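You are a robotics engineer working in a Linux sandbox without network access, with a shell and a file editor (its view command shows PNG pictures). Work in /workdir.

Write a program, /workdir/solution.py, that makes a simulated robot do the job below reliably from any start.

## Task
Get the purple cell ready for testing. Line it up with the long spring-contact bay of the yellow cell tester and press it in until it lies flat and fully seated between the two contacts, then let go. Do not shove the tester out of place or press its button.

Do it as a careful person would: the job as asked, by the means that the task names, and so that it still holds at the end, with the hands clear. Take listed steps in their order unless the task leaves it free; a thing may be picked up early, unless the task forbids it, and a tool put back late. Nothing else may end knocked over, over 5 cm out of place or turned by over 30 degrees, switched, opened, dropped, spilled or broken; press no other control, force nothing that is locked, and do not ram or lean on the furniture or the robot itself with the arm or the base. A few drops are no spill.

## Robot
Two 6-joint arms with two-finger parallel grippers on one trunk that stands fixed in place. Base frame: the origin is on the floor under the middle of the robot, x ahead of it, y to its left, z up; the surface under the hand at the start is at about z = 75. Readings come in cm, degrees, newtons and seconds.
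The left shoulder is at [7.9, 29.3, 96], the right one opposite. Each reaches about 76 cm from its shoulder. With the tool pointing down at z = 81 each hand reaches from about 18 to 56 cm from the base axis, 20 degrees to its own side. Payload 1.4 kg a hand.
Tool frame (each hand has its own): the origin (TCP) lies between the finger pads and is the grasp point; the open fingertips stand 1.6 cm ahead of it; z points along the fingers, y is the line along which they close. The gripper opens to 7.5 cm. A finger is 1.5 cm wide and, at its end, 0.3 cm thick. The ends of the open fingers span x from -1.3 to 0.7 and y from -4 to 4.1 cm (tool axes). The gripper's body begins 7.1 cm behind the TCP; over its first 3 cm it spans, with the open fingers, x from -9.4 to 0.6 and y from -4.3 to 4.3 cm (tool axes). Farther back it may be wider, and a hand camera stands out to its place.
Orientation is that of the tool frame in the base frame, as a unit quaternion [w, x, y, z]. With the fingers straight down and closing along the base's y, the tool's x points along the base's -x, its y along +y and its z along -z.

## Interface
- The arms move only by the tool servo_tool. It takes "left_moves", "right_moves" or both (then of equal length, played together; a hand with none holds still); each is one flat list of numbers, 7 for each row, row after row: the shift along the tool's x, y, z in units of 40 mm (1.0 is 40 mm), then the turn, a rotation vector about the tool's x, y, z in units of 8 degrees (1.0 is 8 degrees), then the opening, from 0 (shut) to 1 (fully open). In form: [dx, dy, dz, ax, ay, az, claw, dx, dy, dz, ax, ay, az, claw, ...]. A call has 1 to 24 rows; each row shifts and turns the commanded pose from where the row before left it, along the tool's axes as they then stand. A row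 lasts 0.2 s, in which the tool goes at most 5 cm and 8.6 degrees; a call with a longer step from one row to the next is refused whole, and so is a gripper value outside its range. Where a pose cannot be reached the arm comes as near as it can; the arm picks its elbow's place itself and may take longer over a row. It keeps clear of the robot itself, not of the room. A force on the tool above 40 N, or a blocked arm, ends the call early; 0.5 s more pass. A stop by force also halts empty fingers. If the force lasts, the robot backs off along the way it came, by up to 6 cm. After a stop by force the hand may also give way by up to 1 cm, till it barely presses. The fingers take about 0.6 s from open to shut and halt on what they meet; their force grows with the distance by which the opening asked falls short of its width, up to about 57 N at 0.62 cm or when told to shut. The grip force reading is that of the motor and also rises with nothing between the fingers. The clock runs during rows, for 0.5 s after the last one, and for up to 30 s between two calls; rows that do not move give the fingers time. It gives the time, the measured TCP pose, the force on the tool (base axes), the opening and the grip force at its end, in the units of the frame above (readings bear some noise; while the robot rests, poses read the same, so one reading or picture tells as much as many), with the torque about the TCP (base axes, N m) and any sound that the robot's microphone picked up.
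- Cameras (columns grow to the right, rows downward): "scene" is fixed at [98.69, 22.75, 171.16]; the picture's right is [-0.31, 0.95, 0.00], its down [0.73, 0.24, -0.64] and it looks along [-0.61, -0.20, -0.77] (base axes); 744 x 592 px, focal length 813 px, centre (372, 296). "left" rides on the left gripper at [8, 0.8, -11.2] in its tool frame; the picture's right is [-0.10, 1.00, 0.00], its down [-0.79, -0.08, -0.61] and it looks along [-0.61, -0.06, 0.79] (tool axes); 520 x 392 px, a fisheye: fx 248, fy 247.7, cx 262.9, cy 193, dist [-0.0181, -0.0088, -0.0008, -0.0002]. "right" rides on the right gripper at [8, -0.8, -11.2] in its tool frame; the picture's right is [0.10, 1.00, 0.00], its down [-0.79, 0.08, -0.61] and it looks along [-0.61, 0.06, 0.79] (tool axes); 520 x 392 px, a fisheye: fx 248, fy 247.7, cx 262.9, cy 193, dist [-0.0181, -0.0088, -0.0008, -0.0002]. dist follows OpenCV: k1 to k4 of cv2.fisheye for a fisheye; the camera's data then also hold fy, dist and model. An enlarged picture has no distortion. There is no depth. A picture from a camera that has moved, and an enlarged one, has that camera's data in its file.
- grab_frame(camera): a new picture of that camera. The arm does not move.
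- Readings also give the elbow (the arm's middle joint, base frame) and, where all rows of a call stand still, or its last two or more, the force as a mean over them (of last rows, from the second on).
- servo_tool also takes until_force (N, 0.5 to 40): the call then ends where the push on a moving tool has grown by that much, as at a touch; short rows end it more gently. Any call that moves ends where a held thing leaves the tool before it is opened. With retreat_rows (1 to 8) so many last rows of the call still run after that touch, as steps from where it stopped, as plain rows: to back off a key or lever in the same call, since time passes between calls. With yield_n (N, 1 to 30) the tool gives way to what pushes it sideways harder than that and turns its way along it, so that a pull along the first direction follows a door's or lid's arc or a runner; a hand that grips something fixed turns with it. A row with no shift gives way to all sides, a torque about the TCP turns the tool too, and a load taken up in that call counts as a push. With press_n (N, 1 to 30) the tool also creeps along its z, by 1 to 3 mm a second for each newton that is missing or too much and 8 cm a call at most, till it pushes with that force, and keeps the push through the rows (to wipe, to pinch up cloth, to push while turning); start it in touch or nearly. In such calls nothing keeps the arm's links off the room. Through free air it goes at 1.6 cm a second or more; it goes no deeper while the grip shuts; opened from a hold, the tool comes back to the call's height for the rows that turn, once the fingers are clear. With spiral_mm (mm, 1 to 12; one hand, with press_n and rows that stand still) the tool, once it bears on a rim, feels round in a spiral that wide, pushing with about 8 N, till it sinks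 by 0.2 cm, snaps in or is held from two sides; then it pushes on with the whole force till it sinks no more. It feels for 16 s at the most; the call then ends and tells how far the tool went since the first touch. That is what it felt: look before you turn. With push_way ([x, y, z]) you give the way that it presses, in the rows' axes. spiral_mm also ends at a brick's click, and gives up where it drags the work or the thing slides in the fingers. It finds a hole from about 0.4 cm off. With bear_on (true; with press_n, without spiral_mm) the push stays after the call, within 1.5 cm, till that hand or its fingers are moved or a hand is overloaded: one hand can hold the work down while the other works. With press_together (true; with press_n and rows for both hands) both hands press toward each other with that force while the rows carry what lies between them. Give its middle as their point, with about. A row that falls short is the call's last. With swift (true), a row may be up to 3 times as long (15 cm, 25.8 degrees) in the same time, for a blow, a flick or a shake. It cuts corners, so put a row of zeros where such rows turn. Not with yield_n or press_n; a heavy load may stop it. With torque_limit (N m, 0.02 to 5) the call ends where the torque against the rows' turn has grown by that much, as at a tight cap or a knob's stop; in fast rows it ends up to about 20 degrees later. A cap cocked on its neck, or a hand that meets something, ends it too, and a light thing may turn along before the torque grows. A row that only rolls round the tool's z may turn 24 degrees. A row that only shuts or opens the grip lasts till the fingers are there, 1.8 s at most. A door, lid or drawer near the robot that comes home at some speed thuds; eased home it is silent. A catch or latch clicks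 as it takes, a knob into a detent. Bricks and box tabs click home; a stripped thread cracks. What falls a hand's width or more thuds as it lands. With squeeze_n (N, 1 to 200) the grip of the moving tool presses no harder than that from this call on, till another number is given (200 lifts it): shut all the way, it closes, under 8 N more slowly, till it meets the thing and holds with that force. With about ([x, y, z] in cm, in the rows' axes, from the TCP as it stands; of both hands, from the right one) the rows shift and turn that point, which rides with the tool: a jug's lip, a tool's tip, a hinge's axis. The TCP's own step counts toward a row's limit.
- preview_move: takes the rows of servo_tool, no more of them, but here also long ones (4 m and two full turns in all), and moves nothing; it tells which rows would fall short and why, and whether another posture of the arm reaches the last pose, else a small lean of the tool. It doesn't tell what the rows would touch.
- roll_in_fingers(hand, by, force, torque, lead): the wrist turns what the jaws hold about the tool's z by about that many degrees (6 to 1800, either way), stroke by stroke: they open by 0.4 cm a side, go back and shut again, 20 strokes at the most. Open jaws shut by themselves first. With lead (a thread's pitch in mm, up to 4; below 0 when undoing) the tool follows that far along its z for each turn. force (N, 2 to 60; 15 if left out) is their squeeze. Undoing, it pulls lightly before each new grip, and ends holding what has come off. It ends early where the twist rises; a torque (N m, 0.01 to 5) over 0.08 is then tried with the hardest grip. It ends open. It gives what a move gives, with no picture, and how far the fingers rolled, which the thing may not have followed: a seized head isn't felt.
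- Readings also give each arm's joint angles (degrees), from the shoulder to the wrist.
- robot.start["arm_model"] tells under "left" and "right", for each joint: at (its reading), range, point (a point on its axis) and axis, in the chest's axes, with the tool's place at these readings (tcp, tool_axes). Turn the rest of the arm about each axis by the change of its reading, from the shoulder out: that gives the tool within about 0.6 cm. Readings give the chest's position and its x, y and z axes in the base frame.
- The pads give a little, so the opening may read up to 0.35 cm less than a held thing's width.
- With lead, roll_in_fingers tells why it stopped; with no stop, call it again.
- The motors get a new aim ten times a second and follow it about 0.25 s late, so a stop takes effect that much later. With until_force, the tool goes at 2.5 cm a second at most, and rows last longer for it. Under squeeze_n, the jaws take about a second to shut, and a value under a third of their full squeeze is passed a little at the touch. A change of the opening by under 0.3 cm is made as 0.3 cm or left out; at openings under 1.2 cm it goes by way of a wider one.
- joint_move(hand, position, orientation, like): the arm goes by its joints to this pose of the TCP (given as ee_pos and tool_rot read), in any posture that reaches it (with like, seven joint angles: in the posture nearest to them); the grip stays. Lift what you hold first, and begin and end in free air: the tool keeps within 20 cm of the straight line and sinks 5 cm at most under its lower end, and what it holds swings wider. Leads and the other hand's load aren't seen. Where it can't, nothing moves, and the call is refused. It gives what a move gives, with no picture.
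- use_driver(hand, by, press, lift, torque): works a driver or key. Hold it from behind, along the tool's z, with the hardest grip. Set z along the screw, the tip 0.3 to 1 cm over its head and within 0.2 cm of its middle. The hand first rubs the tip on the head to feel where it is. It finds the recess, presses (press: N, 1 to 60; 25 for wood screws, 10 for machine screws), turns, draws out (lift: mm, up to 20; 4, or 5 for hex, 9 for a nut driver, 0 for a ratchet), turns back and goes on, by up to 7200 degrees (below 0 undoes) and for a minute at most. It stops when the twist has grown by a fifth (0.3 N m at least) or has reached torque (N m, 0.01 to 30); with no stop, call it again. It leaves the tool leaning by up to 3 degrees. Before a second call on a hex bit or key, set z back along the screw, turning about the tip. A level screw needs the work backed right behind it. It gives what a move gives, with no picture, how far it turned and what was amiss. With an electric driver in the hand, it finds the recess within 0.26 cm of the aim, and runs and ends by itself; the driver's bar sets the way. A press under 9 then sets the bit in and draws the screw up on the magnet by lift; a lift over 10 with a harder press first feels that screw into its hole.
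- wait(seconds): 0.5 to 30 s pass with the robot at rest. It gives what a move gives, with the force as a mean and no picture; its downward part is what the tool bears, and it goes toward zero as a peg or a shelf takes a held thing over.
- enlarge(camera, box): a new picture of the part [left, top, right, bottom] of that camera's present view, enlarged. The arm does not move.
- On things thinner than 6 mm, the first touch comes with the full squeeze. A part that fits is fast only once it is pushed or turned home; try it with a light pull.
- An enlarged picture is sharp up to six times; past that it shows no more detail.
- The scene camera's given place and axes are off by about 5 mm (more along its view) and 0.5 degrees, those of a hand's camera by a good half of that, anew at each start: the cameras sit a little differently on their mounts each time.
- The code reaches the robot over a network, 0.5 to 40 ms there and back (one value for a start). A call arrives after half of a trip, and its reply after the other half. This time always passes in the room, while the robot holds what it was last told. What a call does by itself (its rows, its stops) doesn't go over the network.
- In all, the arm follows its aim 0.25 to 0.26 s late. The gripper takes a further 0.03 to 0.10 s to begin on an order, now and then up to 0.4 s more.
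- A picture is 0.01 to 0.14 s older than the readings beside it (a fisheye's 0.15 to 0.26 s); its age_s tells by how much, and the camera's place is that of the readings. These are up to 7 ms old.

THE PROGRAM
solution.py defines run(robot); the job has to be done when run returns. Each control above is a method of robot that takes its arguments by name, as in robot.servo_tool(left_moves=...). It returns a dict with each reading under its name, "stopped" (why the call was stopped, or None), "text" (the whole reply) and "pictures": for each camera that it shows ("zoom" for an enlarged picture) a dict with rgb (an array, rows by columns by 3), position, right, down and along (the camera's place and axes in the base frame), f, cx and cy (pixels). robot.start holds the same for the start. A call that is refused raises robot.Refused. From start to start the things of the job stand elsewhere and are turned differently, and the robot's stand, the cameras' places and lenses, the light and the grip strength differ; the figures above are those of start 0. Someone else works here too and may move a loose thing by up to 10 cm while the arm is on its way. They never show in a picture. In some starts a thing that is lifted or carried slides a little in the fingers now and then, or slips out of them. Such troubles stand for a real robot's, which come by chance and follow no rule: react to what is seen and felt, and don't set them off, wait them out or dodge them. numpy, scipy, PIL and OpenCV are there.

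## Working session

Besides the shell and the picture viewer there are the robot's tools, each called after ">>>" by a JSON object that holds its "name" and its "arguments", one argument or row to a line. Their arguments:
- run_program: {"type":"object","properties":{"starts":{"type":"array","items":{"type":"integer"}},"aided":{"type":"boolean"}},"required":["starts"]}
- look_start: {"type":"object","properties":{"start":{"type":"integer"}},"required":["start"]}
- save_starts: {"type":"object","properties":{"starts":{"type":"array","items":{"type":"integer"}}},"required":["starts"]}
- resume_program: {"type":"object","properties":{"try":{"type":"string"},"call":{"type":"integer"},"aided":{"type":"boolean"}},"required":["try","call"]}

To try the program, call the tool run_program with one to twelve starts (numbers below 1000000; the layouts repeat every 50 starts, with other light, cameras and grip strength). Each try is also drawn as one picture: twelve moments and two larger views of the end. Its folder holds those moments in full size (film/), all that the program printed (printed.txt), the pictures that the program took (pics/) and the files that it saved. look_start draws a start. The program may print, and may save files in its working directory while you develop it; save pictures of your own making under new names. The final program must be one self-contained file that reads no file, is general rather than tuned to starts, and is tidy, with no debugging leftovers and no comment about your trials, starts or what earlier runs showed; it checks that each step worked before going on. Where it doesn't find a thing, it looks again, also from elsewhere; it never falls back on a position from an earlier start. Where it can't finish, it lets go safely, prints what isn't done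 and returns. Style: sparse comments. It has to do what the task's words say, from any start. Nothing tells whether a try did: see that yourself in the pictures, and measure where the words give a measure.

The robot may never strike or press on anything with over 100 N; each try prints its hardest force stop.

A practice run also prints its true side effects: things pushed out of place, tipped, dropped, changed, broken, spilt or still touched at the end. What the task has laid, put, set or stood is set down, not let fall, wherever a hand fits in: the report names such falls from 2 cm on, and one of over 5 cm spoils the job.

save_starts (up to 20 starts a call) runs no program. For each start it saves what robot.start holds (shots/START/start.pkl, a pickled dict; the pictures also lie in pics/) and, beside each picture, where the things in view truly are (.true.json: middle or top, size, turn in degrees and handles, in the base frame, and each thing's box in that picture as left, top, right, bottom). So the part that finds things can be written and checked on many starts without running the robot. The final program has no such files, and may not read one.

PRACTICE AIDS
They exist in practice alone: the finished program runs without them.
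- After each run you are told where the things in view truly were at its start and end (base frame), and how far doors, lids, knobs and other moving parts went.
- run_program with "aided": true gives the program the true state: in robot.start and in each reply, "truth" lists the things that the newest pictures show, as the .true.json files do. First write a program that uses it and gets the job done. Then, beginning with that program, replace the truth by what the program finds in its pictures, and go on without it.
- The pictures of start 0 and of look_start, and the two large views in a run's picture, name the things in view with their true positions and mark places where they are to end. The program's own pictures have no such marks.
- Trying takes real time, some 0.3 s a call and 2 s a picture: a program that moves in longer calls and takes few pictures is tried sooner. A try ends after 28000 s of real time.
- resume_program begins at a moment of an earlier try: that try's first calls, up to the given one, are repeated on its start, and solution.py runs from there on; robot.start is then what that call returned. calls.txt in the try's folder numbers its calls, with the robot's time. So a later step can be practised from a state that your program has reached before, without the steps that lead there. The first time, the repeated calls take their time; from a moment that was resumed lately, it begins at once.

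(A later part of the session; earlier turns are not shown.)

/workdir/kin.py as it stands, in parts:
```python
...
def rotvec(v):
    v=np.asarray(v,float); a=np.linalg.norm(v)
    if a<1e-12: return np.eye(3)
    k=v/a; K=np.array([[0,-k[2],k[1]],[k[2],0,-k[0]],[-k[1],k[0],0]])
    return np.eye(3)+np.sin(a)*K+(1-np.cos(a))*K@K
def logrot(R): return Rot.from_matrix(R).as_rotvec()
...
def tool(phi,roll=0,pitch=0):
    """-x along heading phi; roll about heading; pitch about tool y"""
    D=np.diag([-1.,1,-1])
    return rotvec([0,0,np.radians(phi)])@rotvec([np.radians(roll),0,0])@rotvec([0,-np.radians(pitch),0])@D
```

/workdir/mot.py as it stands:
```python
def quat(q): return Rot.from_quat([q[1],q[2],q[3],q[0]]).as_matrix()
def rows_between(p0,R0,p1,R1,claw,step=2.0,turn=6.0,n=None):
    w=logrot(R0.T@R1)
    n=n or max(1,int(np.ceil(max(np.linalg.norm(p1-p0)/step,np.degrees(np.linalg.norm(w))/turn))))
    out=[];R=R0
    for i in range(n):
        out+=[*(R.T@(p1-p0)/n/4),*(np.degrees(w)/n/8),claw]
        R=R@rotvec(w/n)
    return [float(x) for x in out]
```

View /workdir/runs/005_start4/pics/007_zoom.png

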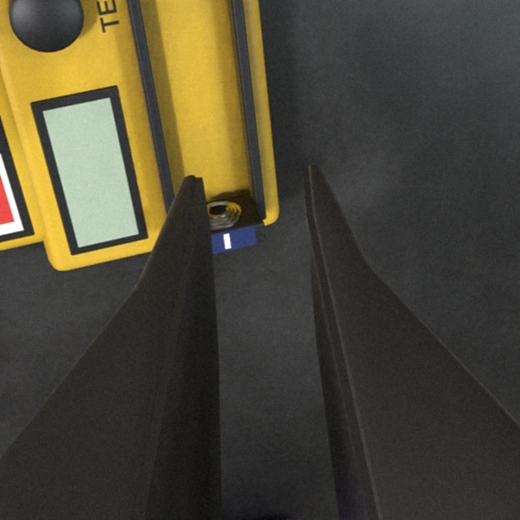

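View /workdir/runs/005_start4/pics/009_scene.png

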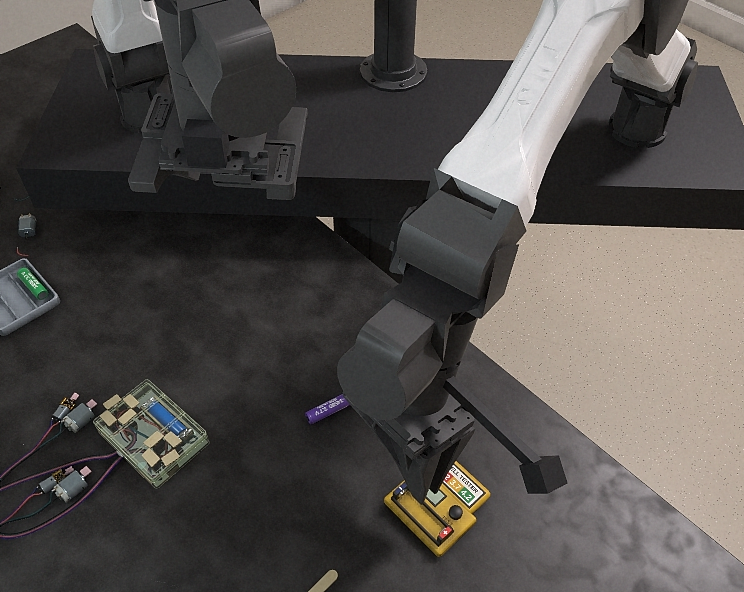

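```bash
cd /workdir; cat > body.py <<'E'
def fish(pic,pos,Rc,P):
    d=Rc.T@(np.asarray(P)-pos)
    if pic.get('model')=='fisheye':
        r=np.hypot(d[0],d[1]); t=np.arctan2(r,d[2]); k=pic['dist']
        td=t*(1+k[0]*t**2+k[1]*t**4+k[2]*t**6+k[3]*t**8)
        return pic['cx']+pic['f']*td*d[0]/r, pic['cy']+pic['fy']*td*d[1]/r, np.linalg.norm(d)
    return pic['cx']+pic['f']*d[0]/d[2], pic['cy']+pic['f']*d[1]/d[2], d[2]
def run(robot):
    np.set_printoptions(precision=2,suppress=True,linewidth=200)
    s=robot.start
    th=s['truth']
    bay=np.array([t for t in th if t['name']=='tester bay'][0]['top'])
    cell=np.array([t for t in th if t['name']=='lithium cell' and t['centre'][2]<75.8][0]['centre'])
    st={'o':s}; cmd={}; mount={}
    def pose(h): return np.array(st['o'][h+'_ee_pos']),quat(st['o'][h+'_tool_rot'])
    def camR(pc): return np.array([pc['right'],pc['down'],pc['along']]).T
    for h in('left','right'):
        cmd[h]=pose(h); pc=s['pictures'][h]; p,R=cmd[h]
        mount[h]=(R.T@(pc['position']-p),R.T@camR(pc))
    def go(h,p,R,claw):
        rows=rows_between(*cmd[h],p,R,claw); cmd[h]=(p,R)
        for i in range(0,len(rows),168):
            st['o']=robot.servo_tool(**{h+'_moves':rows[i:i+168]})
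        print(h,pose(h)[0]-p,st['o']['stopped'],st['o'][h+'_joint angles'])
    def zoom(c,P,r):
        pc=s['pictures'][c]
        if c=='scene': pos,Rc=pc['position'],camR(pc)
        else:
            p,R=pose(c); pos,Rc=p+R@mount[c][0],R@mount[c][1]
        u,v,z=fish(pc,pos,Rc,P); h=r*pc['f']/z; H,W=pc['rgb'].shape[:2]
        robot.enlarge(camera=c,box=[max(0,int(u-h)),max(0,int(v-h)),min(W,int(u+h)),min(H,int(v+h))])
    mid=bay+[-1.3,1.3,0]
    zoom('scene',mid,4.8); zoom('scene',cell,3)
    p,R=cmd['left']
    go('left',p+[5,0,0],tool(-20),1)
    for phi,pitch in((60,0),(10,0),(-45,0),(-90,0),(-135,0)):
        R=tool(phi,0,pitch)
        R=rotvec(np.radians(12)*np.array([-.5,-.86,0]))@R
        hd=np.array([np.cos(np.radians(phi)),np.sin(np.radians(phi)),0])
        go('left',mid+[0,0,5]+hd*1.0,R,1)
        zoom('left',mid,6.5)
    go('left',np.array([40,12,88.]),tool(-90),1)
    go('left',np.array([38,5,85.]),tool(-45),.2)
    zoom('right',np.array([38,5,88.]),7)
    zoom('right',np.array([38,5,84.5]),3)
    go('left',np.array([38,5,85.]),tool(0),.2)
    zoom('right',np.array([38,5,88.]),7)
    zoom('right',np.array([38,5,84.5]),3)
    go('left',np.array([38,15,90.]),tool(0),.2)
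    for phi in (-40,10,60):
        hd=np.array([np.cos(np.radians(phi)),np.sin(np.radians(phi)),0])
        go('right',cell+[0,0,5],tool(phi),1)
        zoom('right',cell,4)
E
cat kin.py mot.py body.py > solution.py
```

```text
(no output)
```

>>> {"name": "run_program", "arguments": {
  "starts": [10],
  "aided": true
}}

```text
start 10: the program ran to its end; ended at 30 s after 27 calls; force stops 0; side effects: none; picture: runs/006_start10/film.png
truly, at the start (base frame, cm): lithium cell middle [36.5, -2.7, 75.7], turned -56.0 degrees; tester bay top [45.3, 4.2, 76.2], turned 45.0 degrees; test button middle [45.0, 7.4, 76.5], slid to -0.0 (shut 0.0, open 0.2); cell tester middle [43.5, 6.0, 76.2], turned 45.0 degrees; left pad reverse key middle [39.1, -20.5, 77.5], slid to -0.0 (shut 0.0, open 0.2); lithium cell middle [35.9, -22.1, 75.9], turned -129.0 degrees; left pad inner key middle [39.1, -22.4, 77.5], slid to -0.0 (shut 0.0, open 0.2); left pad outer key middle [41.0, -20.4, 77.5], slid to -0.0 (shut 0.0, open 0.2); right pad reverse key middle [34.9, -25.7, 77.5], slid to -0.0 (shut 0.0, open 0.2); remote control lid middle [37.5, -23.4, 77.0], turned to -0.0 degrees (shut 0.0, open 125.0); right pad inner key middle [36.7, -25.7, 77.5], slid to -0.0 (shut 0.0, open 0.2); left pad forward key middle [41.1, -22.3, 77.5], slid to -0.0 (shut 0.0, open 0.2); remote control middle [37.6, -23.5, 76.0], turned -129.0 degrees; right pad outer key middle [35.1, -27.5, 77.5], slid to -0.0 (shut 0.0, open 0.2); right pad forward key middle [36.9, -27.5, 77.5], slid to -0.0 (shut 0.0, open 0.2); near small motor flag middle [36.0, -31.3, 75.8], turned to -0.0 degrees (shut 0.0, open 360.0)
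truly, at the end (base frame, cm): lithium cell middle [34.4, -9.7, 75.7], turned 58.0 degrees; tester bay top [45.3, 4.2, 76.2], turned 45.0 degrees; cell tester middle [43.5, 6.0, 76.2], turned 45.0 degrees; test button middle [45.0, 7.4, 76.5], slid to -0.0 (shut 0.0, open 0.2); left pad reverse key middle [39.1, -20.5, 77.5], slid to -0.0 (shut 0.0, open 0.2); left pad outer key middle [41.0, -20.4, 77.5], slid to -0.0 (shut 0.0, open 0.2); craft stick middle [54.8, -7.4, 75.1], turned -132.0 degrees; left pad inner key middle [39.1, -22.4, 77.5], slid to -0.0 (shut 0.0, open 0.2); lithium cell middle [35.9, -22.1, 75.9], turned -129.0 degrees; left pad forward key middle [41.1, -22.3, 77.5], slid to -0.0 (shut 0.0, open 0.2); remote control lid middle [37.5, -23.4, 77.0], turned to -0.0 degrees (shut 0.0, open 125.0); remote control middle [37.6, -23.5, 76.0], turned -129.0 degrees; craft stick middle [57.2, -6.0, 75.1], turned -125.0 degrees; right pad inner key middle [36.7, -25.7, 77.5], slid to -0.0 (shut 0.0, open 0.2); right pad reverse key middle [34.9, -25.7, 77.5], slid to -0.0 (shut 0.0, open 0.2); craft stick middle [59.6, -4.6, 75.1], turned -132.0 degrees
truly, parts that move: test button slides from 0 (shut) to 2 (open) mm: -0 at the start, -0 to -0 on the way, -0 at the end; left pad reverse key slides from 0 (shut) to 2 (open) mm: -0 at the start, -0 to -0 on the way, -0 at the end; left pad inner key slides from 0 (shut) to 2 (open) mm: -0 at the start, -0 to -0 on the way, -0 at the end; left pad outer key slides from 0 (shut) to 2 (open) mm: -0 at the start, -0 to -0 on the way, -0 at the end; right pad reverse key slides from 0 (shut) to 2 (open) mm: -0 at the start, -0 to -0 on the way, -0 at the end; remote control lid turns from 0 (shut) to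 125 (open) degrees: -0 at the start, -0 to -0 on the way, -0 at the end; right pad inner key slides from 0 (shut) to 2 (open) mm: -0 at the start, -0 to -0 on the way, -0 at the end; left pad forward key slides from 0 (shut) to 2 (open) mm: -0 at the start, -0 to -0 on the way, -0 at the end
left [-0.21 -0.15  0.05] None [30.4, 27.5, 0.0, 76.0, 75.9, 89.8, 10.7]
left [ 0.28 -0.23  0.63] None [25.6, 37.6, 0.0, 93.7, 36.4, 88.9, 85.5]
left [0.04 0.11 0.31] None [28.2, 44.5, 0.0, 80.5, 42.6, 89.4, 38.6]
left [0.14 0.01 0.4 ] None [34.2, 47.5, 0.0, 74.3, 46.0, 90.7, -10.4]
left [-0.16  0.27 -0.58] None [38.6, 44.4, 0.0, 83.3, 41.5, 91.6, -51.1]
left [-0.03  0.16 -0.47] None [40.2, 37.4, 0.0, 97.0, 34.6, 91.9, -94.8]
left [-0.26 -0.02 -0.72] None [33.7, 33.4, 0.0, 85.9, 61.5, 90.3, -56.9]
left [-0.07  0.14  0.08] None [38.6, 43.6, 0.0, 73.8, 62.3, 90.0, -6.5]
left [-0.21 -0.06 -0.61] None [34.8, 43.7, 0.0, 75.5, 62.0, 90.0, 34.0]
left [ 0.16 -0.29 -0.39] None [22.8, 29.7, 0.0, 86.2, 64.3, 90.2, 22.6]
right [-0.43 -0.04  0.32] None [36.1, 39.9, 0.0, 90.2, 50.1, 89.8, 75.4]
right [0.21 0.05 0.33] None [38.7, 46.6, 0.0, 78.2, 54.8, 89.9, 29.1]
right [0.24 0.04 0.13] None [43.3, 47.9, 0.0, 76.3, 55.5, 89.9, -16.0]
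```

```bash
cd /workdir; cat > mont.py <<'E'
import sys,cv2,numpy as np
out,cols,size=sys.argv[1],int(sys.argv[2]),int(sys.argv[3]); fs=sys.argv[4:]
T=[]
for f in fs:
    im=cv2.imread(f); s=size/max(im.shape[:2]); im=cv2.resize(im,None,fx=s,fy=s,interpolation=cv2.INTER_AREA if s<1 else cv2.INTER_CUBIC)
    t=np.zeros((size,size,3),np.uint8); t[:min(size,im.shape[0]),:min(size,im.shape[1])]=im[:size,:size]
    cv2.putText(t,'/'.join(f.split('/')[-3:]).replace('pics/','')[-34:-4],(3,14),0,0.45,(0,255,0),1); T.append(t)
while len(T)%cols: T.append(np.zeros_like(T[0]))
cv2.imwrite(out,np.vstack([np.hstack(T[i:i+cols]) for i in range(0,len(T),cols)]))
E
ls runs/006_start10/pics/*zoom.png; python3 mont.py pics/a.png 4 480 runs/006_start10/pics/*zoom.png
```

```text
runs/006_start10/pics/001_zoom.png
runs/006_start10/pics/002_zoom.png
runs/006_start10/pics/005_zoom.png
runs/006_start10/pics/008_zoom.png
runs/006_start10/pics/010_zoom.png
runs/006_start10/pics/012_zoom.png
runs/006_start10/pics/015_zoom.png
runs/006_start10/pics/018_zoom.png
runs/006_start10/pics/019_zoom.png
runs/006_start10/pics/022_zoom.png
runs/006_start10/pics/023_zoom.png
runs/006_start10/pics/026_zoom.png
runs/006_start10/pics/029_zoom.png
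runs/006_start10/pics/031_zoom.png
```

View /workdir/pics/a.png

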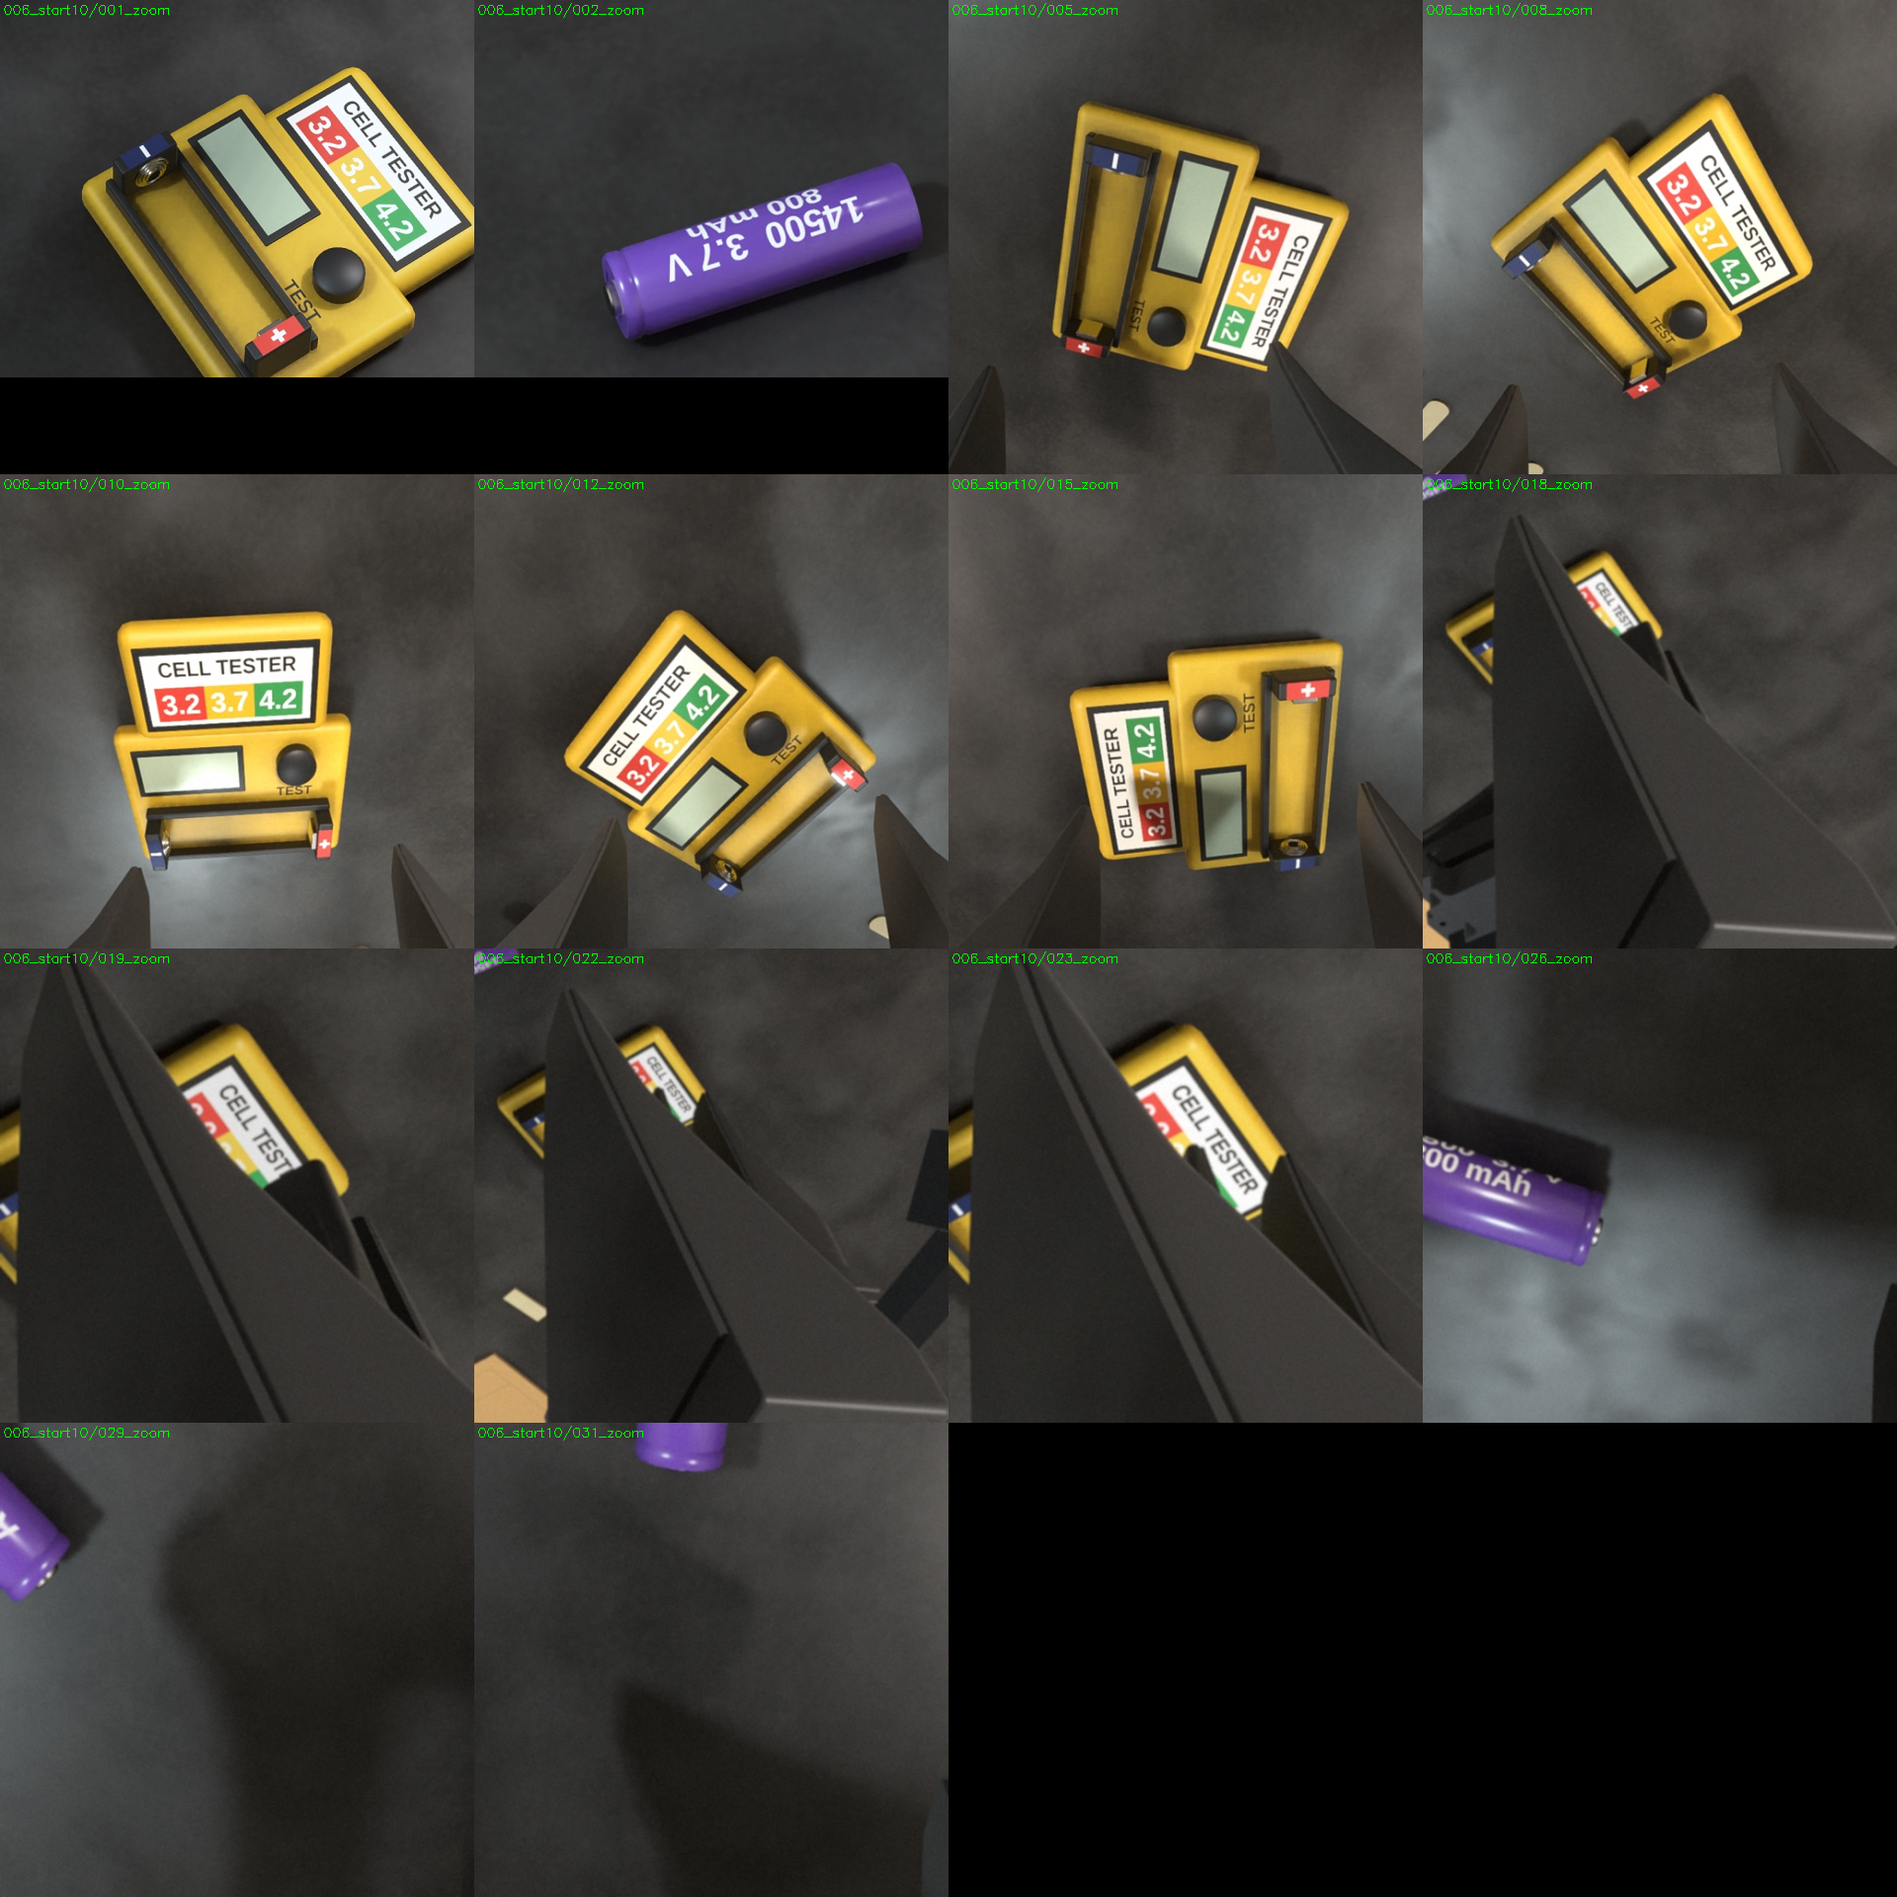

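```bash
cd /workdir; cat > util.py <<'E'
import json,cv2,numpy as np
from kin import *
def load(f):
    p=json.load(open(f.replace('.png','.json'))); p={k:(np.array(v) if isinstance(v,list) else v) for k,v in p.items()}
    p['rgb']=cv2.imread(f)[...,::-1].copy(); return p
def tcam(p,bay,yaw=45):
    Rt=rotvec([0,0,np.radians(yaw)]); o=np.array([bay[0],bay[1],75.])
    Rc=np.array([p['right'],p['down'],p['along']]); Rc=Rot.from_matrix(Rc).as_matrix()
    return Rc@Rt, Rc@(o-p['position'])
def ortho(p,R,t,z,xr=(-4.5,4.5),yr=(-2,7.5),s=100,plane='z'):
    X,Y=np.meshgrid(np.arange(xr[0],xr[1],1/s),np.arange(yr[1],yr[0],-1/s)); Z=np.full_like(X,z)
    P={'z':(X,Y,Z),'y':(X,Z,Y),'x':(Z,X,Y)}[plane]
    C=np.stack(P,-1)@R.T+t
    im=cv2.remap(p['rgb'],(p['cx']+p['f']*C[...,0]/C[...,2]-.5).astype('f4'),(p['cy']+p['f']*C[...,1]/C[...,2]-.5).astype('f4'),cv2.INTER_CUBIC)[...,::-1].copy()
    for x in np.arange(np.ceil(xr[0]*2)/2,xr[1],.5):
        for y in np.arange(np.ceil(yr[0]*2)/2,yr[1],.5):
            c=(int(round((x-xr[0])*s)),int(round((yr[1]-y)*s))); cv2.circle(im,c,2 if x%1==0 and y%1==0 else 1,(255,0,255),-1)
    for x in np.arange(np.ceil(xr[0]),xr[1]): cv2.putText(im,str(int(x)),(int((x-xr[0])*s)-4,12),0,.4,(255,255,0))
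    for y in np.arange(np.ceil(yr[0]),yr[1]): cv2.putText(im,str(int(y)),(2,int((yr[1]-y)*s)+4),0,.4,(255,255,0))
    return im
E
python3 -c "
from util import *
a=load('runs/004_start4/pics/001_zoom.png'); b=load('runs/004_start3/pics/001_zoom.png')
cv2.imwrite('pics/a.png',np.hstack([ortho(a,*tcam(a,(52.4,4.2)),1.1,(-4.5,5),(-2.5,7.5),90),ortho(b,*tcam(b,(48.9,.6)),1.1,(-4.5,5),(-2.5,7.5),90)]))"
```

```text
(no output)
```

View /workdir/pics/a.png

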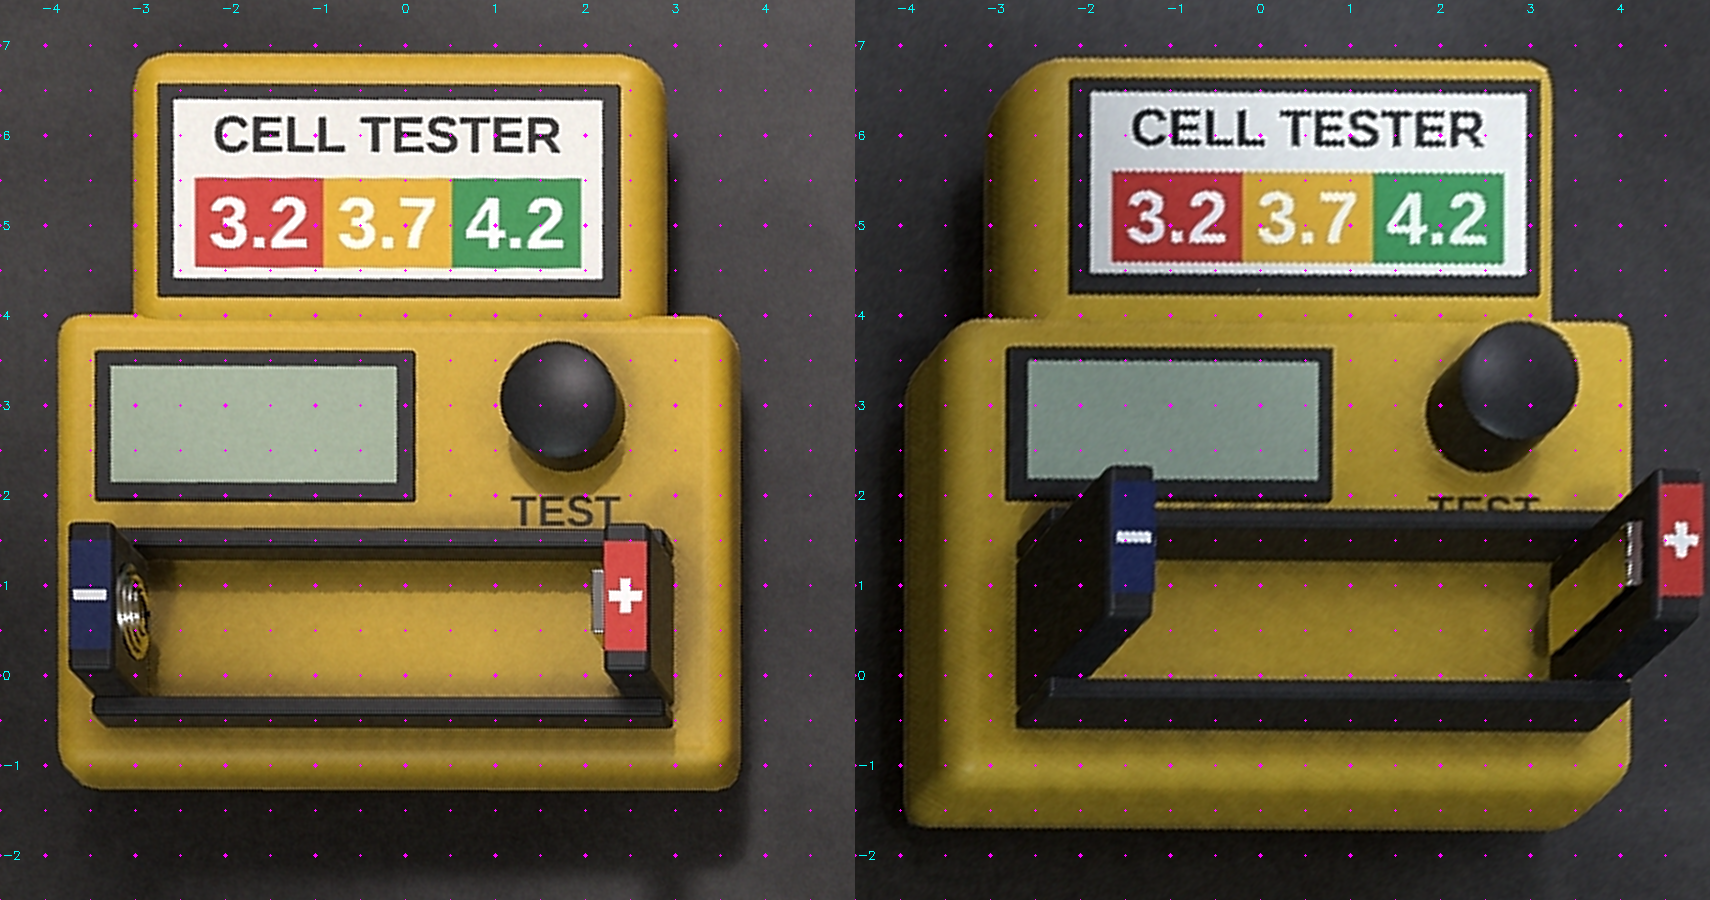

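```bash
cd /workdir; cat > calib.py <<'E'
from util import *
from scipy.optimize import least_squares
from scipy.ndimage import gaussian_filter1d
import glob,pickle
PAR=dict(lz=1.22,lx=2.39,ly0=4.05,ly1=6.05,fx=2.56,fy0=3.86,fy1=6.22,sx=2.15,sx1=.72,sy0=4.2,sy1=5.17,ltilt=0,
 dz=1.22,dx0=-3.08,dx1=.1,dy0=1.8,dy1=3.09,ex0=-3.24,ex1=.3,ey0=1.6,ey1=3.25,ez=1.22,fz=1.22,
 pz=2.5,px0=2.72,px1=3.2,py=.61,sa=.19,sb=.055,ry0=.8,ry1=.98,rz=1.6,ry0t=.8,ry1t=.98)
def edges(m,eye):
    E=[]
    def seg(a,b,w,tag): E.append((np.array(a,float),np.array(b,float),np.array(w,float),tag))
    def rect(x0,x1,y0,y1,z,w,tag,sides='brtl',tilt=0):
        c=[(x0,y0),(x1,y0),(x1,y1),(x0,y1)]; c=[(x,y,z+tilt*(y-5)) for x,y in c]
        for i,k in enumerate('brtl'):
            if k in sides: seg(c[i],c[(i+1)%4],w,tag+k)
    T=m['ltilt']
    rect(-m['lx'],m['lx'],m['ly0'],m['ly1'],m['lz'],(.3,.3,.4),'lab',tilt=T)
    rect(-m['fx'],m['fx'],m['fy0'],m['fy1'],m['fz'],(-.5,-.5,0),'fr',tilt=T)
    rect(-m['sx'],-m['sx1'],m['sy0'],m['sy1'],m['lz'],(0,-.5,-.5),'red','btl',T)
    rect(m['sx1'],m['sx'],m['sy0'],m['sy1'],m['lz'],(-.6,0,-.4),'grn','btrl',T)
    rect(-m['sx1'],m['sx1'],m['sy0'],m['sy1'],m['lz'],(0,0,-1),'org','bt',T)
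    rect(m['dx0'],m['dx1'],m['dy0'],m['dy1'],m['dz'],(.3,.4,.3),'lcd')
    rect(m['ex0'],m['ex1'],m['ey0'],m['ey1'],m['ez'],(-.5,-.5,0),'lfr')
    rect(m['px0'],m['px1'],-m['py'],m['py'],m['pz'],(1,-1,0),'pp')
    rect(-m['px1'],-m['px0'],-m['py'],m['py'],m['pz'],(-1,0,1),'pm','bt')
    c=(m['px0']+m['px1'])/2;a=m['sa'];b=m['sb']
    rect(-c-a,-c+a,-b,b,m['pz'],(.5,.5,0),'minus')
    rect(c-a,c+a,-b,b,m['pz'],(0,.5,.5),'plus','lr')
    rect(c-b,c+b,-a,a,m['pz'],(0,.5,.5),'plus','bt')
    for lo,hi,lot,hit in((m['ry0'],m['ry1'],m['ry0t'],m['ry1t']),(-m['ry1'],-m['ry0'],-m['ry1t'],-m['ry0t'])):
        y,z=(lo,1.2) if eye[1]<lo else (lot,m['rz']); seg((-2.3,y,z),(2.3,y,z),(-.5,-.5,0),'rail')
        y,z=(hi,1.2) if eye[1]>hi else (hit,m['rz']); seg((2.3,y,z),(-2.3,y,z),(-.5,-.5,0),'rail')
    return E
CNT=None
def samples(m,eye):
    global CNT
    E=edges(m,eye)
    if CNT is None: CNT=[max(2,int(np.linalg.norm(b-a)/(.15 if t[:2] not in('pp','pm','mi','pl') else .06))) for a,b,w,t in E]
    P=[];D=[];W=[];G=[]
    for (a,b,w,t),n in zip(E,CNT):
        s=(np.arange(n)+1)/(n+1); P.append(a+s[:,None]*(b-a)); D.append(np.tile((b-a)/np.linalg.norm(b-a),(n,1))); W.append(np.tile(w,(n,1))); G+=[t]*n
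    return np.vstack(P),np.vstack(D),np.vstack(W),np.array(G)
def proj(p,R,t,P):
    C=P@R.T+t; return np.c_[p['cx']+p['f']*C[:,0]/C[:,2],p['cy']+p['f']*C[:,1]/C[:,2]]
def measure(p,R,t,m,rng):
    P,D,W,G=samples(m,-R.T@t); u=proj(p,R,t,P); d=proj(p,R,t,P+.01*D)-u; d/=np.linalg.norm(d,axis=1)[:,None]
    n=np.c_[d[:,1],-d[:,0]]
    k=np.arange(-rng-4,rng+4.01,.5); img=p['rgb'].astype('f4'); prof=0
    for o in(-1.5,0,1.5):
        q=u[:,None]+k[None,:,None]*n[:,None]+o*d[:,None]-.5
        prof=prof+cv2.remap(img,q[...,0].astype('f4'),q[...,1].astype('f4'),cv2.INTER_LINEAR,borderMode=cv2.BORDER_REPLICATE)/3
    g=gaussian_filter1d((prof*W[:,None]).sum(-1),2.0,axis=1,order=1)[:,7:-7]*2; k=k[7:-7]
    i=np.clip(g.argmax(1),1,len(k)-2); r=np.arange(len(i)); a,b,c=g[r,i-1],g[r,i],g[r,i+1]
    off=k[i]+.5*np.clip(.5*(a-c)/np.minimum(a-2*b+c,-1e-6),-1,1)
    H,Wd=img.shape[:2]
    ok=(b>4)&(u[:,0]>3)&(u[:,0]<Wd-3)&(u[:,1]>3)&(u[:,1]<H-3)&(np.abs(off)<rng)
    return u+off[:,None]*n,n,ok,G
def refine(p,R,t,m,rngs=(25,14,8,4,3)):
    for rng in rngs:
        q,n,ok,G=measure(p,R,t,m,rng); P=samples(m,-R.T@t)[0]
        f=lambda x:((proj(p,R@rotvec(x[:3]),t+x[3:],P)-q)*n).sum(1)[ok]
        x=least_squares(f,np.zeros(6),loss='cauchy',f_scale=max(.4,rng/8),x_scale=[.02]*3+[.1]*3).x
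        R,t=R@rotvec(x[:3]),t+x[3:]
    r=f(x); return R,t,(np.abs(r)<1).sum(),np.median(np.abs(r))
def template(s=12):
    T=np.zeros((int(9*s),int(9*s),4),'f4')
    def box(x0,x1,y0,y1,c):
        sl=(slice(int(round((7-y1)*s)),int(round((7-y0)*s))),slice(int(round((x0+4.5)*s)),int(round((x1+4.5)*s)))); T[sl]=0
        if c is not None: T[sl+(c,)]=1
    box(-3.8,3.8,-1.5,3.7,0);box(-2.95,2.95,3.7,6.6,0);box(-2.56,2.56,3.86,6.22,None);box(-2.39,2.39,4.05,6.05,1)
    box(-2.15,-.72,4.2,5.17,2);box(-.72,.72,4.2,5.17,0);box(.72,2.15,4.2,5.17,3);box(-3.24,.3,1.6,3.25,None);box(-3.08,.1,1.8,3.09,1)
    box(1.4,2.6,1.95,3.15,None);box(-3.2,3.2,-1,1,None);box(-2.6,2.6,-.7,.7,0)
    return T
def coarse(p,R,t,s=12):
    X,Y=np.meshgrid(np.arange(-9,9,1/s),np.arange(11.5,-6.5,-1/s)); C=np.stack([X,Y,X*0+1.2],-1)@R.T+t
    im=cv2.remap(cv2.blur(p['rgb'],(3,3)),(p['cx']+p['f']*C[...,0]/C[...,2]).astype('f4'),(p['cy']+p['f']*C[...,1]/C[...,2]).astype('f4'),cv2.INTER_LINEAR)
    h,sa,v=[cv2.cvtColor(im,cv2.COLOR_RGB2HSV)[...,i].astype(int) for i in range(3)]
    F=np.stack([(h>14)&(h<33)&(sa>110)&(v>50),(sa<70)&(v>130),((h<10)|(h>170))&(sa>100)&(v>60),(h>55)&(h<90)&(sa>80)&(v>50)],-1).astype('f4')
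    T=template(s); T=T-T.mean((0,1)); best=None
    for a in range(-10,11,2):
      for k in(.92,1,1.08):
        M=cv2.getRotationMatrix2D((9*s,9*s),-a,k); r=cv2.matchTemplate(cv2.warpAffine(F,M,F.shape[1::-1]),T,cv2.TM_CCORR)
        _,mx,_,loc=cv2.minMaxLoc(r)
        if best is None or mx>best[0]: best=(mx,a,k,cv2.invertAffineTransform(M)@[loc[0]+4.5*s,loc[1]+4.5*s,1])
    _,a,k,c=best; c=np.array([c[0]/s-9,11.5-c[1]/s,1.2]); R2=R@rotvec([0,0,np.radians(a)])
    return R2,(R@c+t)*k-R2@[0,2.5,1.2]
def draw(p,R,t,m):
    im=p['rgb'][...,::-1].copy()
    for a,b,w,_ in edges(m,-R.T@t):
        u=(proj(p,R,t,np.array([a,b]))-.5)*16; cv2.line(im,tuple(u[0].astype(int)),tuple(u[1].astype(int)),(255,255,0),1,cv2.LINE_AA,4)
    return im
if __name__=='__main__':
    np.set_printoptions(precision=3,suppress=True,linewidth=200)
    L=[('runs/004_start4/pics/001_zoom.png',(52.4,4.2)),('runs/004_start3/pics/001_zoom.png',(48.9,.6))]+[(f'runs/006_start10/pics/{i:03d}_zoom.png',(45.3,4.2)) for i in(1,5,8,10,12,15)]
    V=[];m=dict(PAR)
    for f,b in L:
        p=load(f); R0,t0=tcam(p,b); R,t=coarse(p,R0,t0); R,t,n,e=refine(p,R,t,m); V.append([p,R,t,R0,t0]); print(f,n,e)
    keys=[k for k in m if k not in('px1','ry0','ez')]
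    for it in range(3):
        M=[measure(p,R,t,m,4 if it==0 else 2.5) for p,R,t,_,_ in V]
        def f(x):
            mm=dict(m); mm.update(zip(keys,x[:len(keys)])); out=[]
            for i,((p,R,t,_,_),(q,n,ok,G)) in enumerate(zip(V,M)):
                y=x[len(keys)+6*i:][:6]; P=samples(mm,-R.T@t)[0]
                out.append(((proj(p,R@rotvec(y[:3]),t+y[3:],P)-q)*n).sum(1)[ok])
            return np.concatenate(out+[(x[:len(keys)]-[PAR[k] for k in keys])*2])
        x=least_squares(f,np.r_[[m[k] for k in keys],np.zeros(6*len(V))],loss='cauchy',f_scale=.4,x_scale='jac',max_nfev=15).x
        m.update(zip(keys,x)); 
        for i,v in enumerate(V):
            y=x[len(keys)+6*i:][:6]; v[1]=v[1]@rotvec(y[:3]); v[2]=v[2]+y[3:]
        print(np.median(np.abs(f(x))))
    print({k:round(float(v),3) for k,v in m.items()})
    for i,(p,R,t,R0,t0) in enumerate(V):
        print('eye',-R.T@t,'read-true',-R0.T@t0+R.T@t,'rot',np.degrees(logrot(R0.T@R)),'dist ratio',np.linalg.norm(t)/np.linalg.norm(t0))
        cv2.imwrite(f'pics/c{i}.png',draw(p,R,t,m))
    pickle.dump((m,[(f,v[1],v[2]) for (f,_),v in zip(L,V)]),open('cal.pkl','wb'))
E
time python3 calib.py; python3 mont.py pics/a.png 3 620 pics/c{0,1,3,4,5,7}.png
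```

```text
runs/004_start4/pics/001_zoom.png 386 0.4499404351787447
runs/004_start3/pics/001_zoom.png 348 0.39101980386200524
runs/006_start10/pics/001_zoom.png 316 0.6706085222128975
runs/006_start10/pics/005_zoom.png 404 0.20803735532382658
runs/006_start10/pics/008_zoom.png 397 0.5201448231518646
runs/006_start10/pics/010_zoom.png 431 0.45718456376445615
runs/006_start10/pics/012_zoom.png 382 0.44558792530674673
runs/006_start10/pics/015_zoom.png 415 0.29002272561701425
0.29562627666065666
0.7458813793214752
0.2943462017928366
{'lz': 1.266, 'lx': 2.415, 'ly0': 4.004, 'ly1': 6.022, 'fx': 2.609, 'fy0': 3.813, 'fy1': 6.215, 'sx': 2.169, 'sx1': 0.723, 'sy0': 4.132, 'sy1': 5.135, 'ltilt': 0.007, 'dz': 1.273, 'dx0': -3.115, 'dx1': 0.107, 'dy0': 1.701, 'dy1': 3.015, 'ex0': -3.311, 'ex1': 0.303, 'ey0': 1.505, 'ey1': 3.21, 'ez': 1.22, 'fz': 1.217, 'pz': 2.498, 'px0': 2.724, 'px1': 3.2, 'py': 0.606, 'sa': 0.188, 'sb': 0.061, 'ry0': 0.8, 'ry1': 1.039, 'rz': 1.644, 'ry0t': 0.834, 'ry1t': 1.05}
eye [ 18.753 -24.175  70.871] read-true [-0.17   0.925 -1.131] rot [-0.125  0.248 -0.037] dist ratio 1.0180294227754771
eye [-45.403 -44.091  53.722] read-true [0.035 1.015 0.328] rot [-0.453 -0.059 -0.36 ] dist ratio 1.0041066482581933
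eye [ 27.934 -19.78   63.192] read-true [0.838 0.002 0.638] rot [-0.208 -0.543 -0.249] dist ratio 0.9877893276776443
eye [-6.861  2.228 17.186] read-true [-0.691  0.558  0.354] rot [-1.892 -0.36  -1.863] dist ratio 0.9657741862038721
eye [-5.641  8.079 15.816] read-true [-0.157  0.59   0.154] rot [-2.037 -0.324 -3.35 ] dist ratio 0.9769528657332625
eye [ 0.232 10.931 15.723] read-true [ 0.008 -0.084  0.137] rot [-2.173 -0.397 -3.092] dist ratio 0.9966125892529603
eye [ 5.285  9.308 15.455] read-true [-0.342 -0.773  0.435] rot [-2.454 -0.351 -2.99 ] dist ratio 1.0052061787372972
eye [ 7.471  4.328 16.328] read-true [-0.959 -0.998  0.852] rot [-2.316 -0.353 -3.229] dist ratio 0.9891768872985017
real	0m15.914s
user	0m19.205s
sys	0m0.136s
```

View /workdir/pics/a.png

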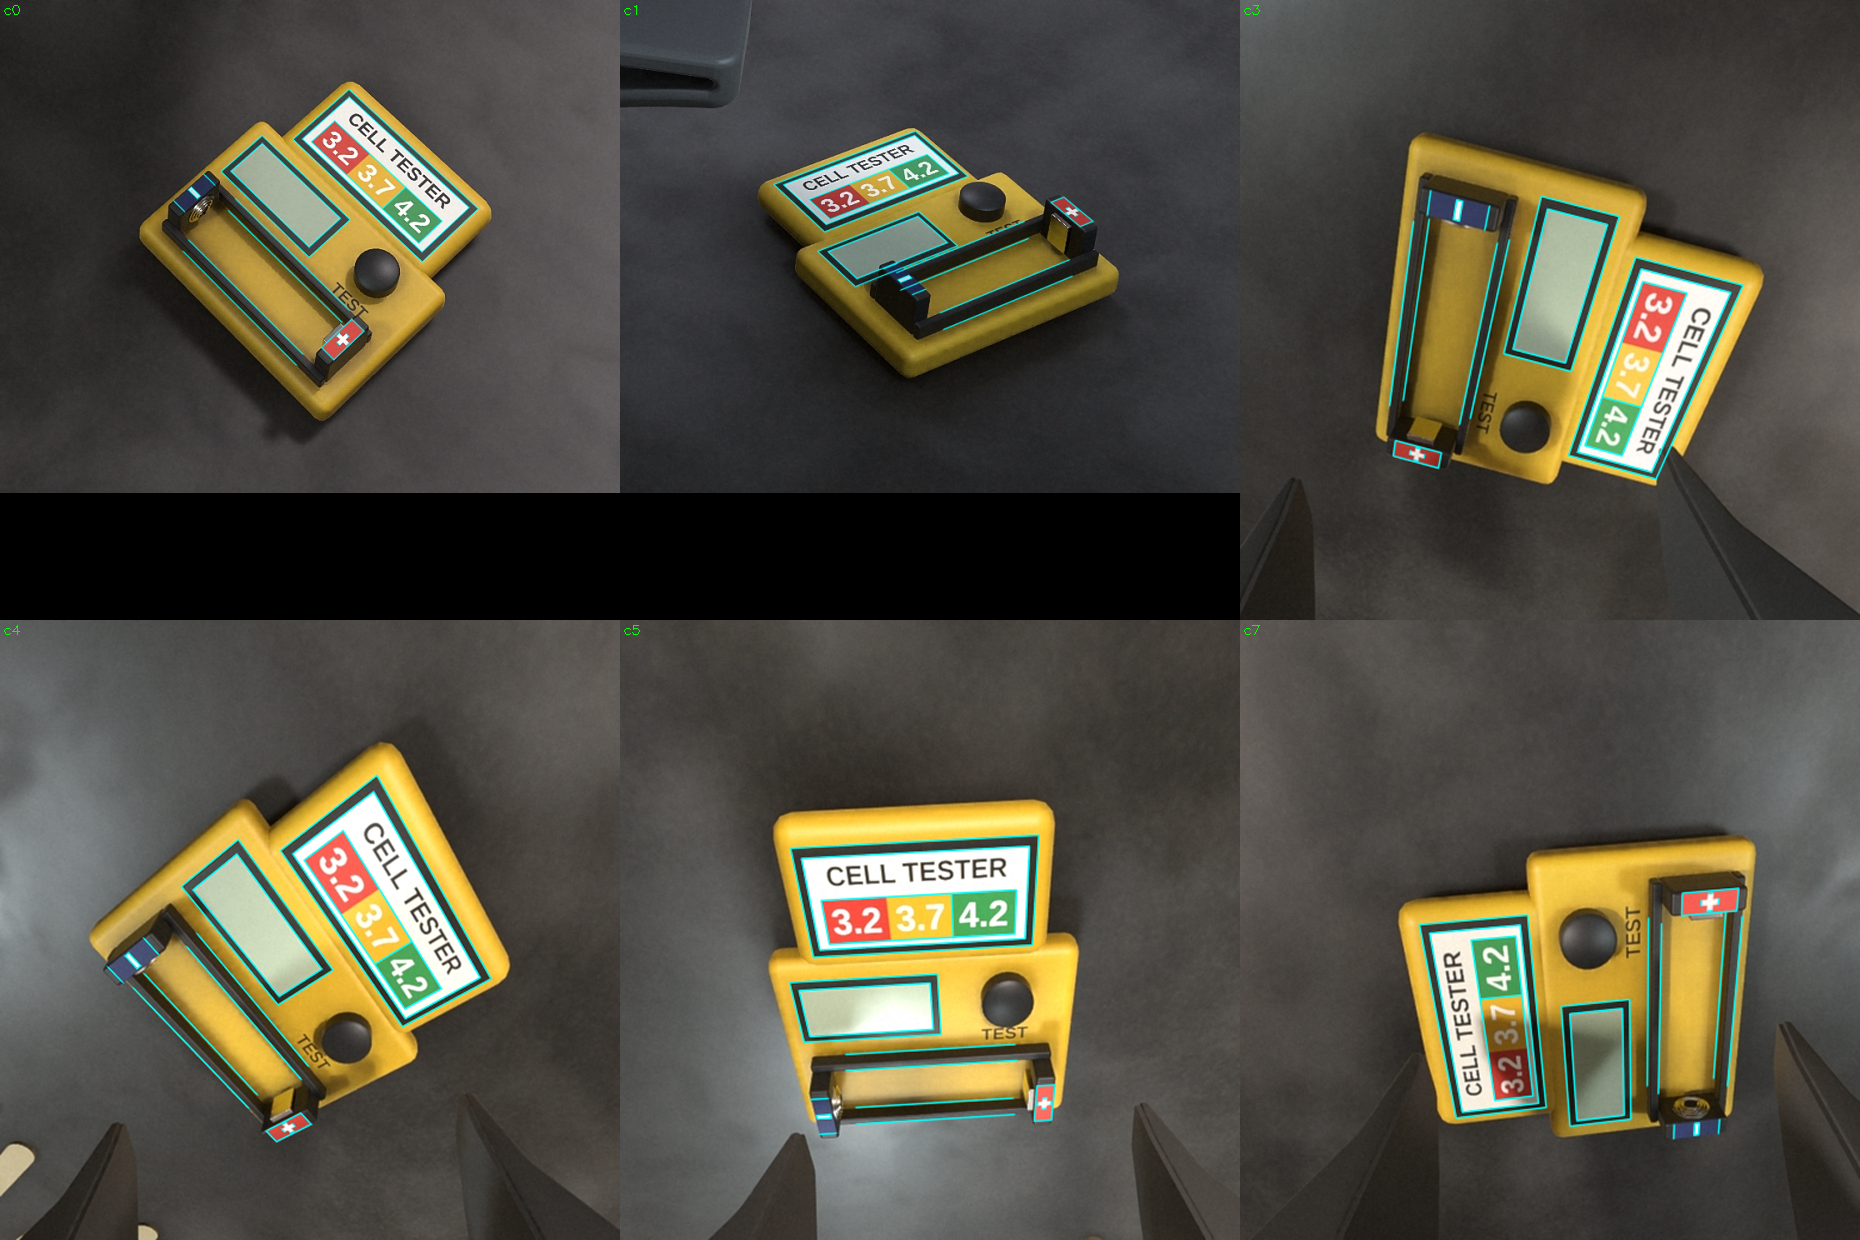

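```bash
cd /workdir; python3 -c "
from util import *
T=[]
for f,c,yaw in(('runs/004_start4/pics/002_zoom.png',(40.8,-5.6),-57),('runs/004_start3/pics/002_zoom.png',(34,-10.4),-132),('runs/006_start10/pics/002_zoom.png',(36.5,-2.7),-56)):
    a=load(f); T.append(cv2.convertScaleAbs(ortho(a,*tcam(a,c,yaw),.7,(-3.5,3.5),(-1.6,1.6),130),alpha=1.5))
a=cv2.imread('runs/006_start10/pics/026_zoom.png')[180:388,:455]; T.append(cv2.resize(a,T[0].shape[1::-1],interpolation=cv2.INTER_CUBIC))
cv2.imwrite('pics/a.png',np.vstack([np.hstack(T[:2]),np.hstack(T[2:])]))"
```

```text
(no output)
```

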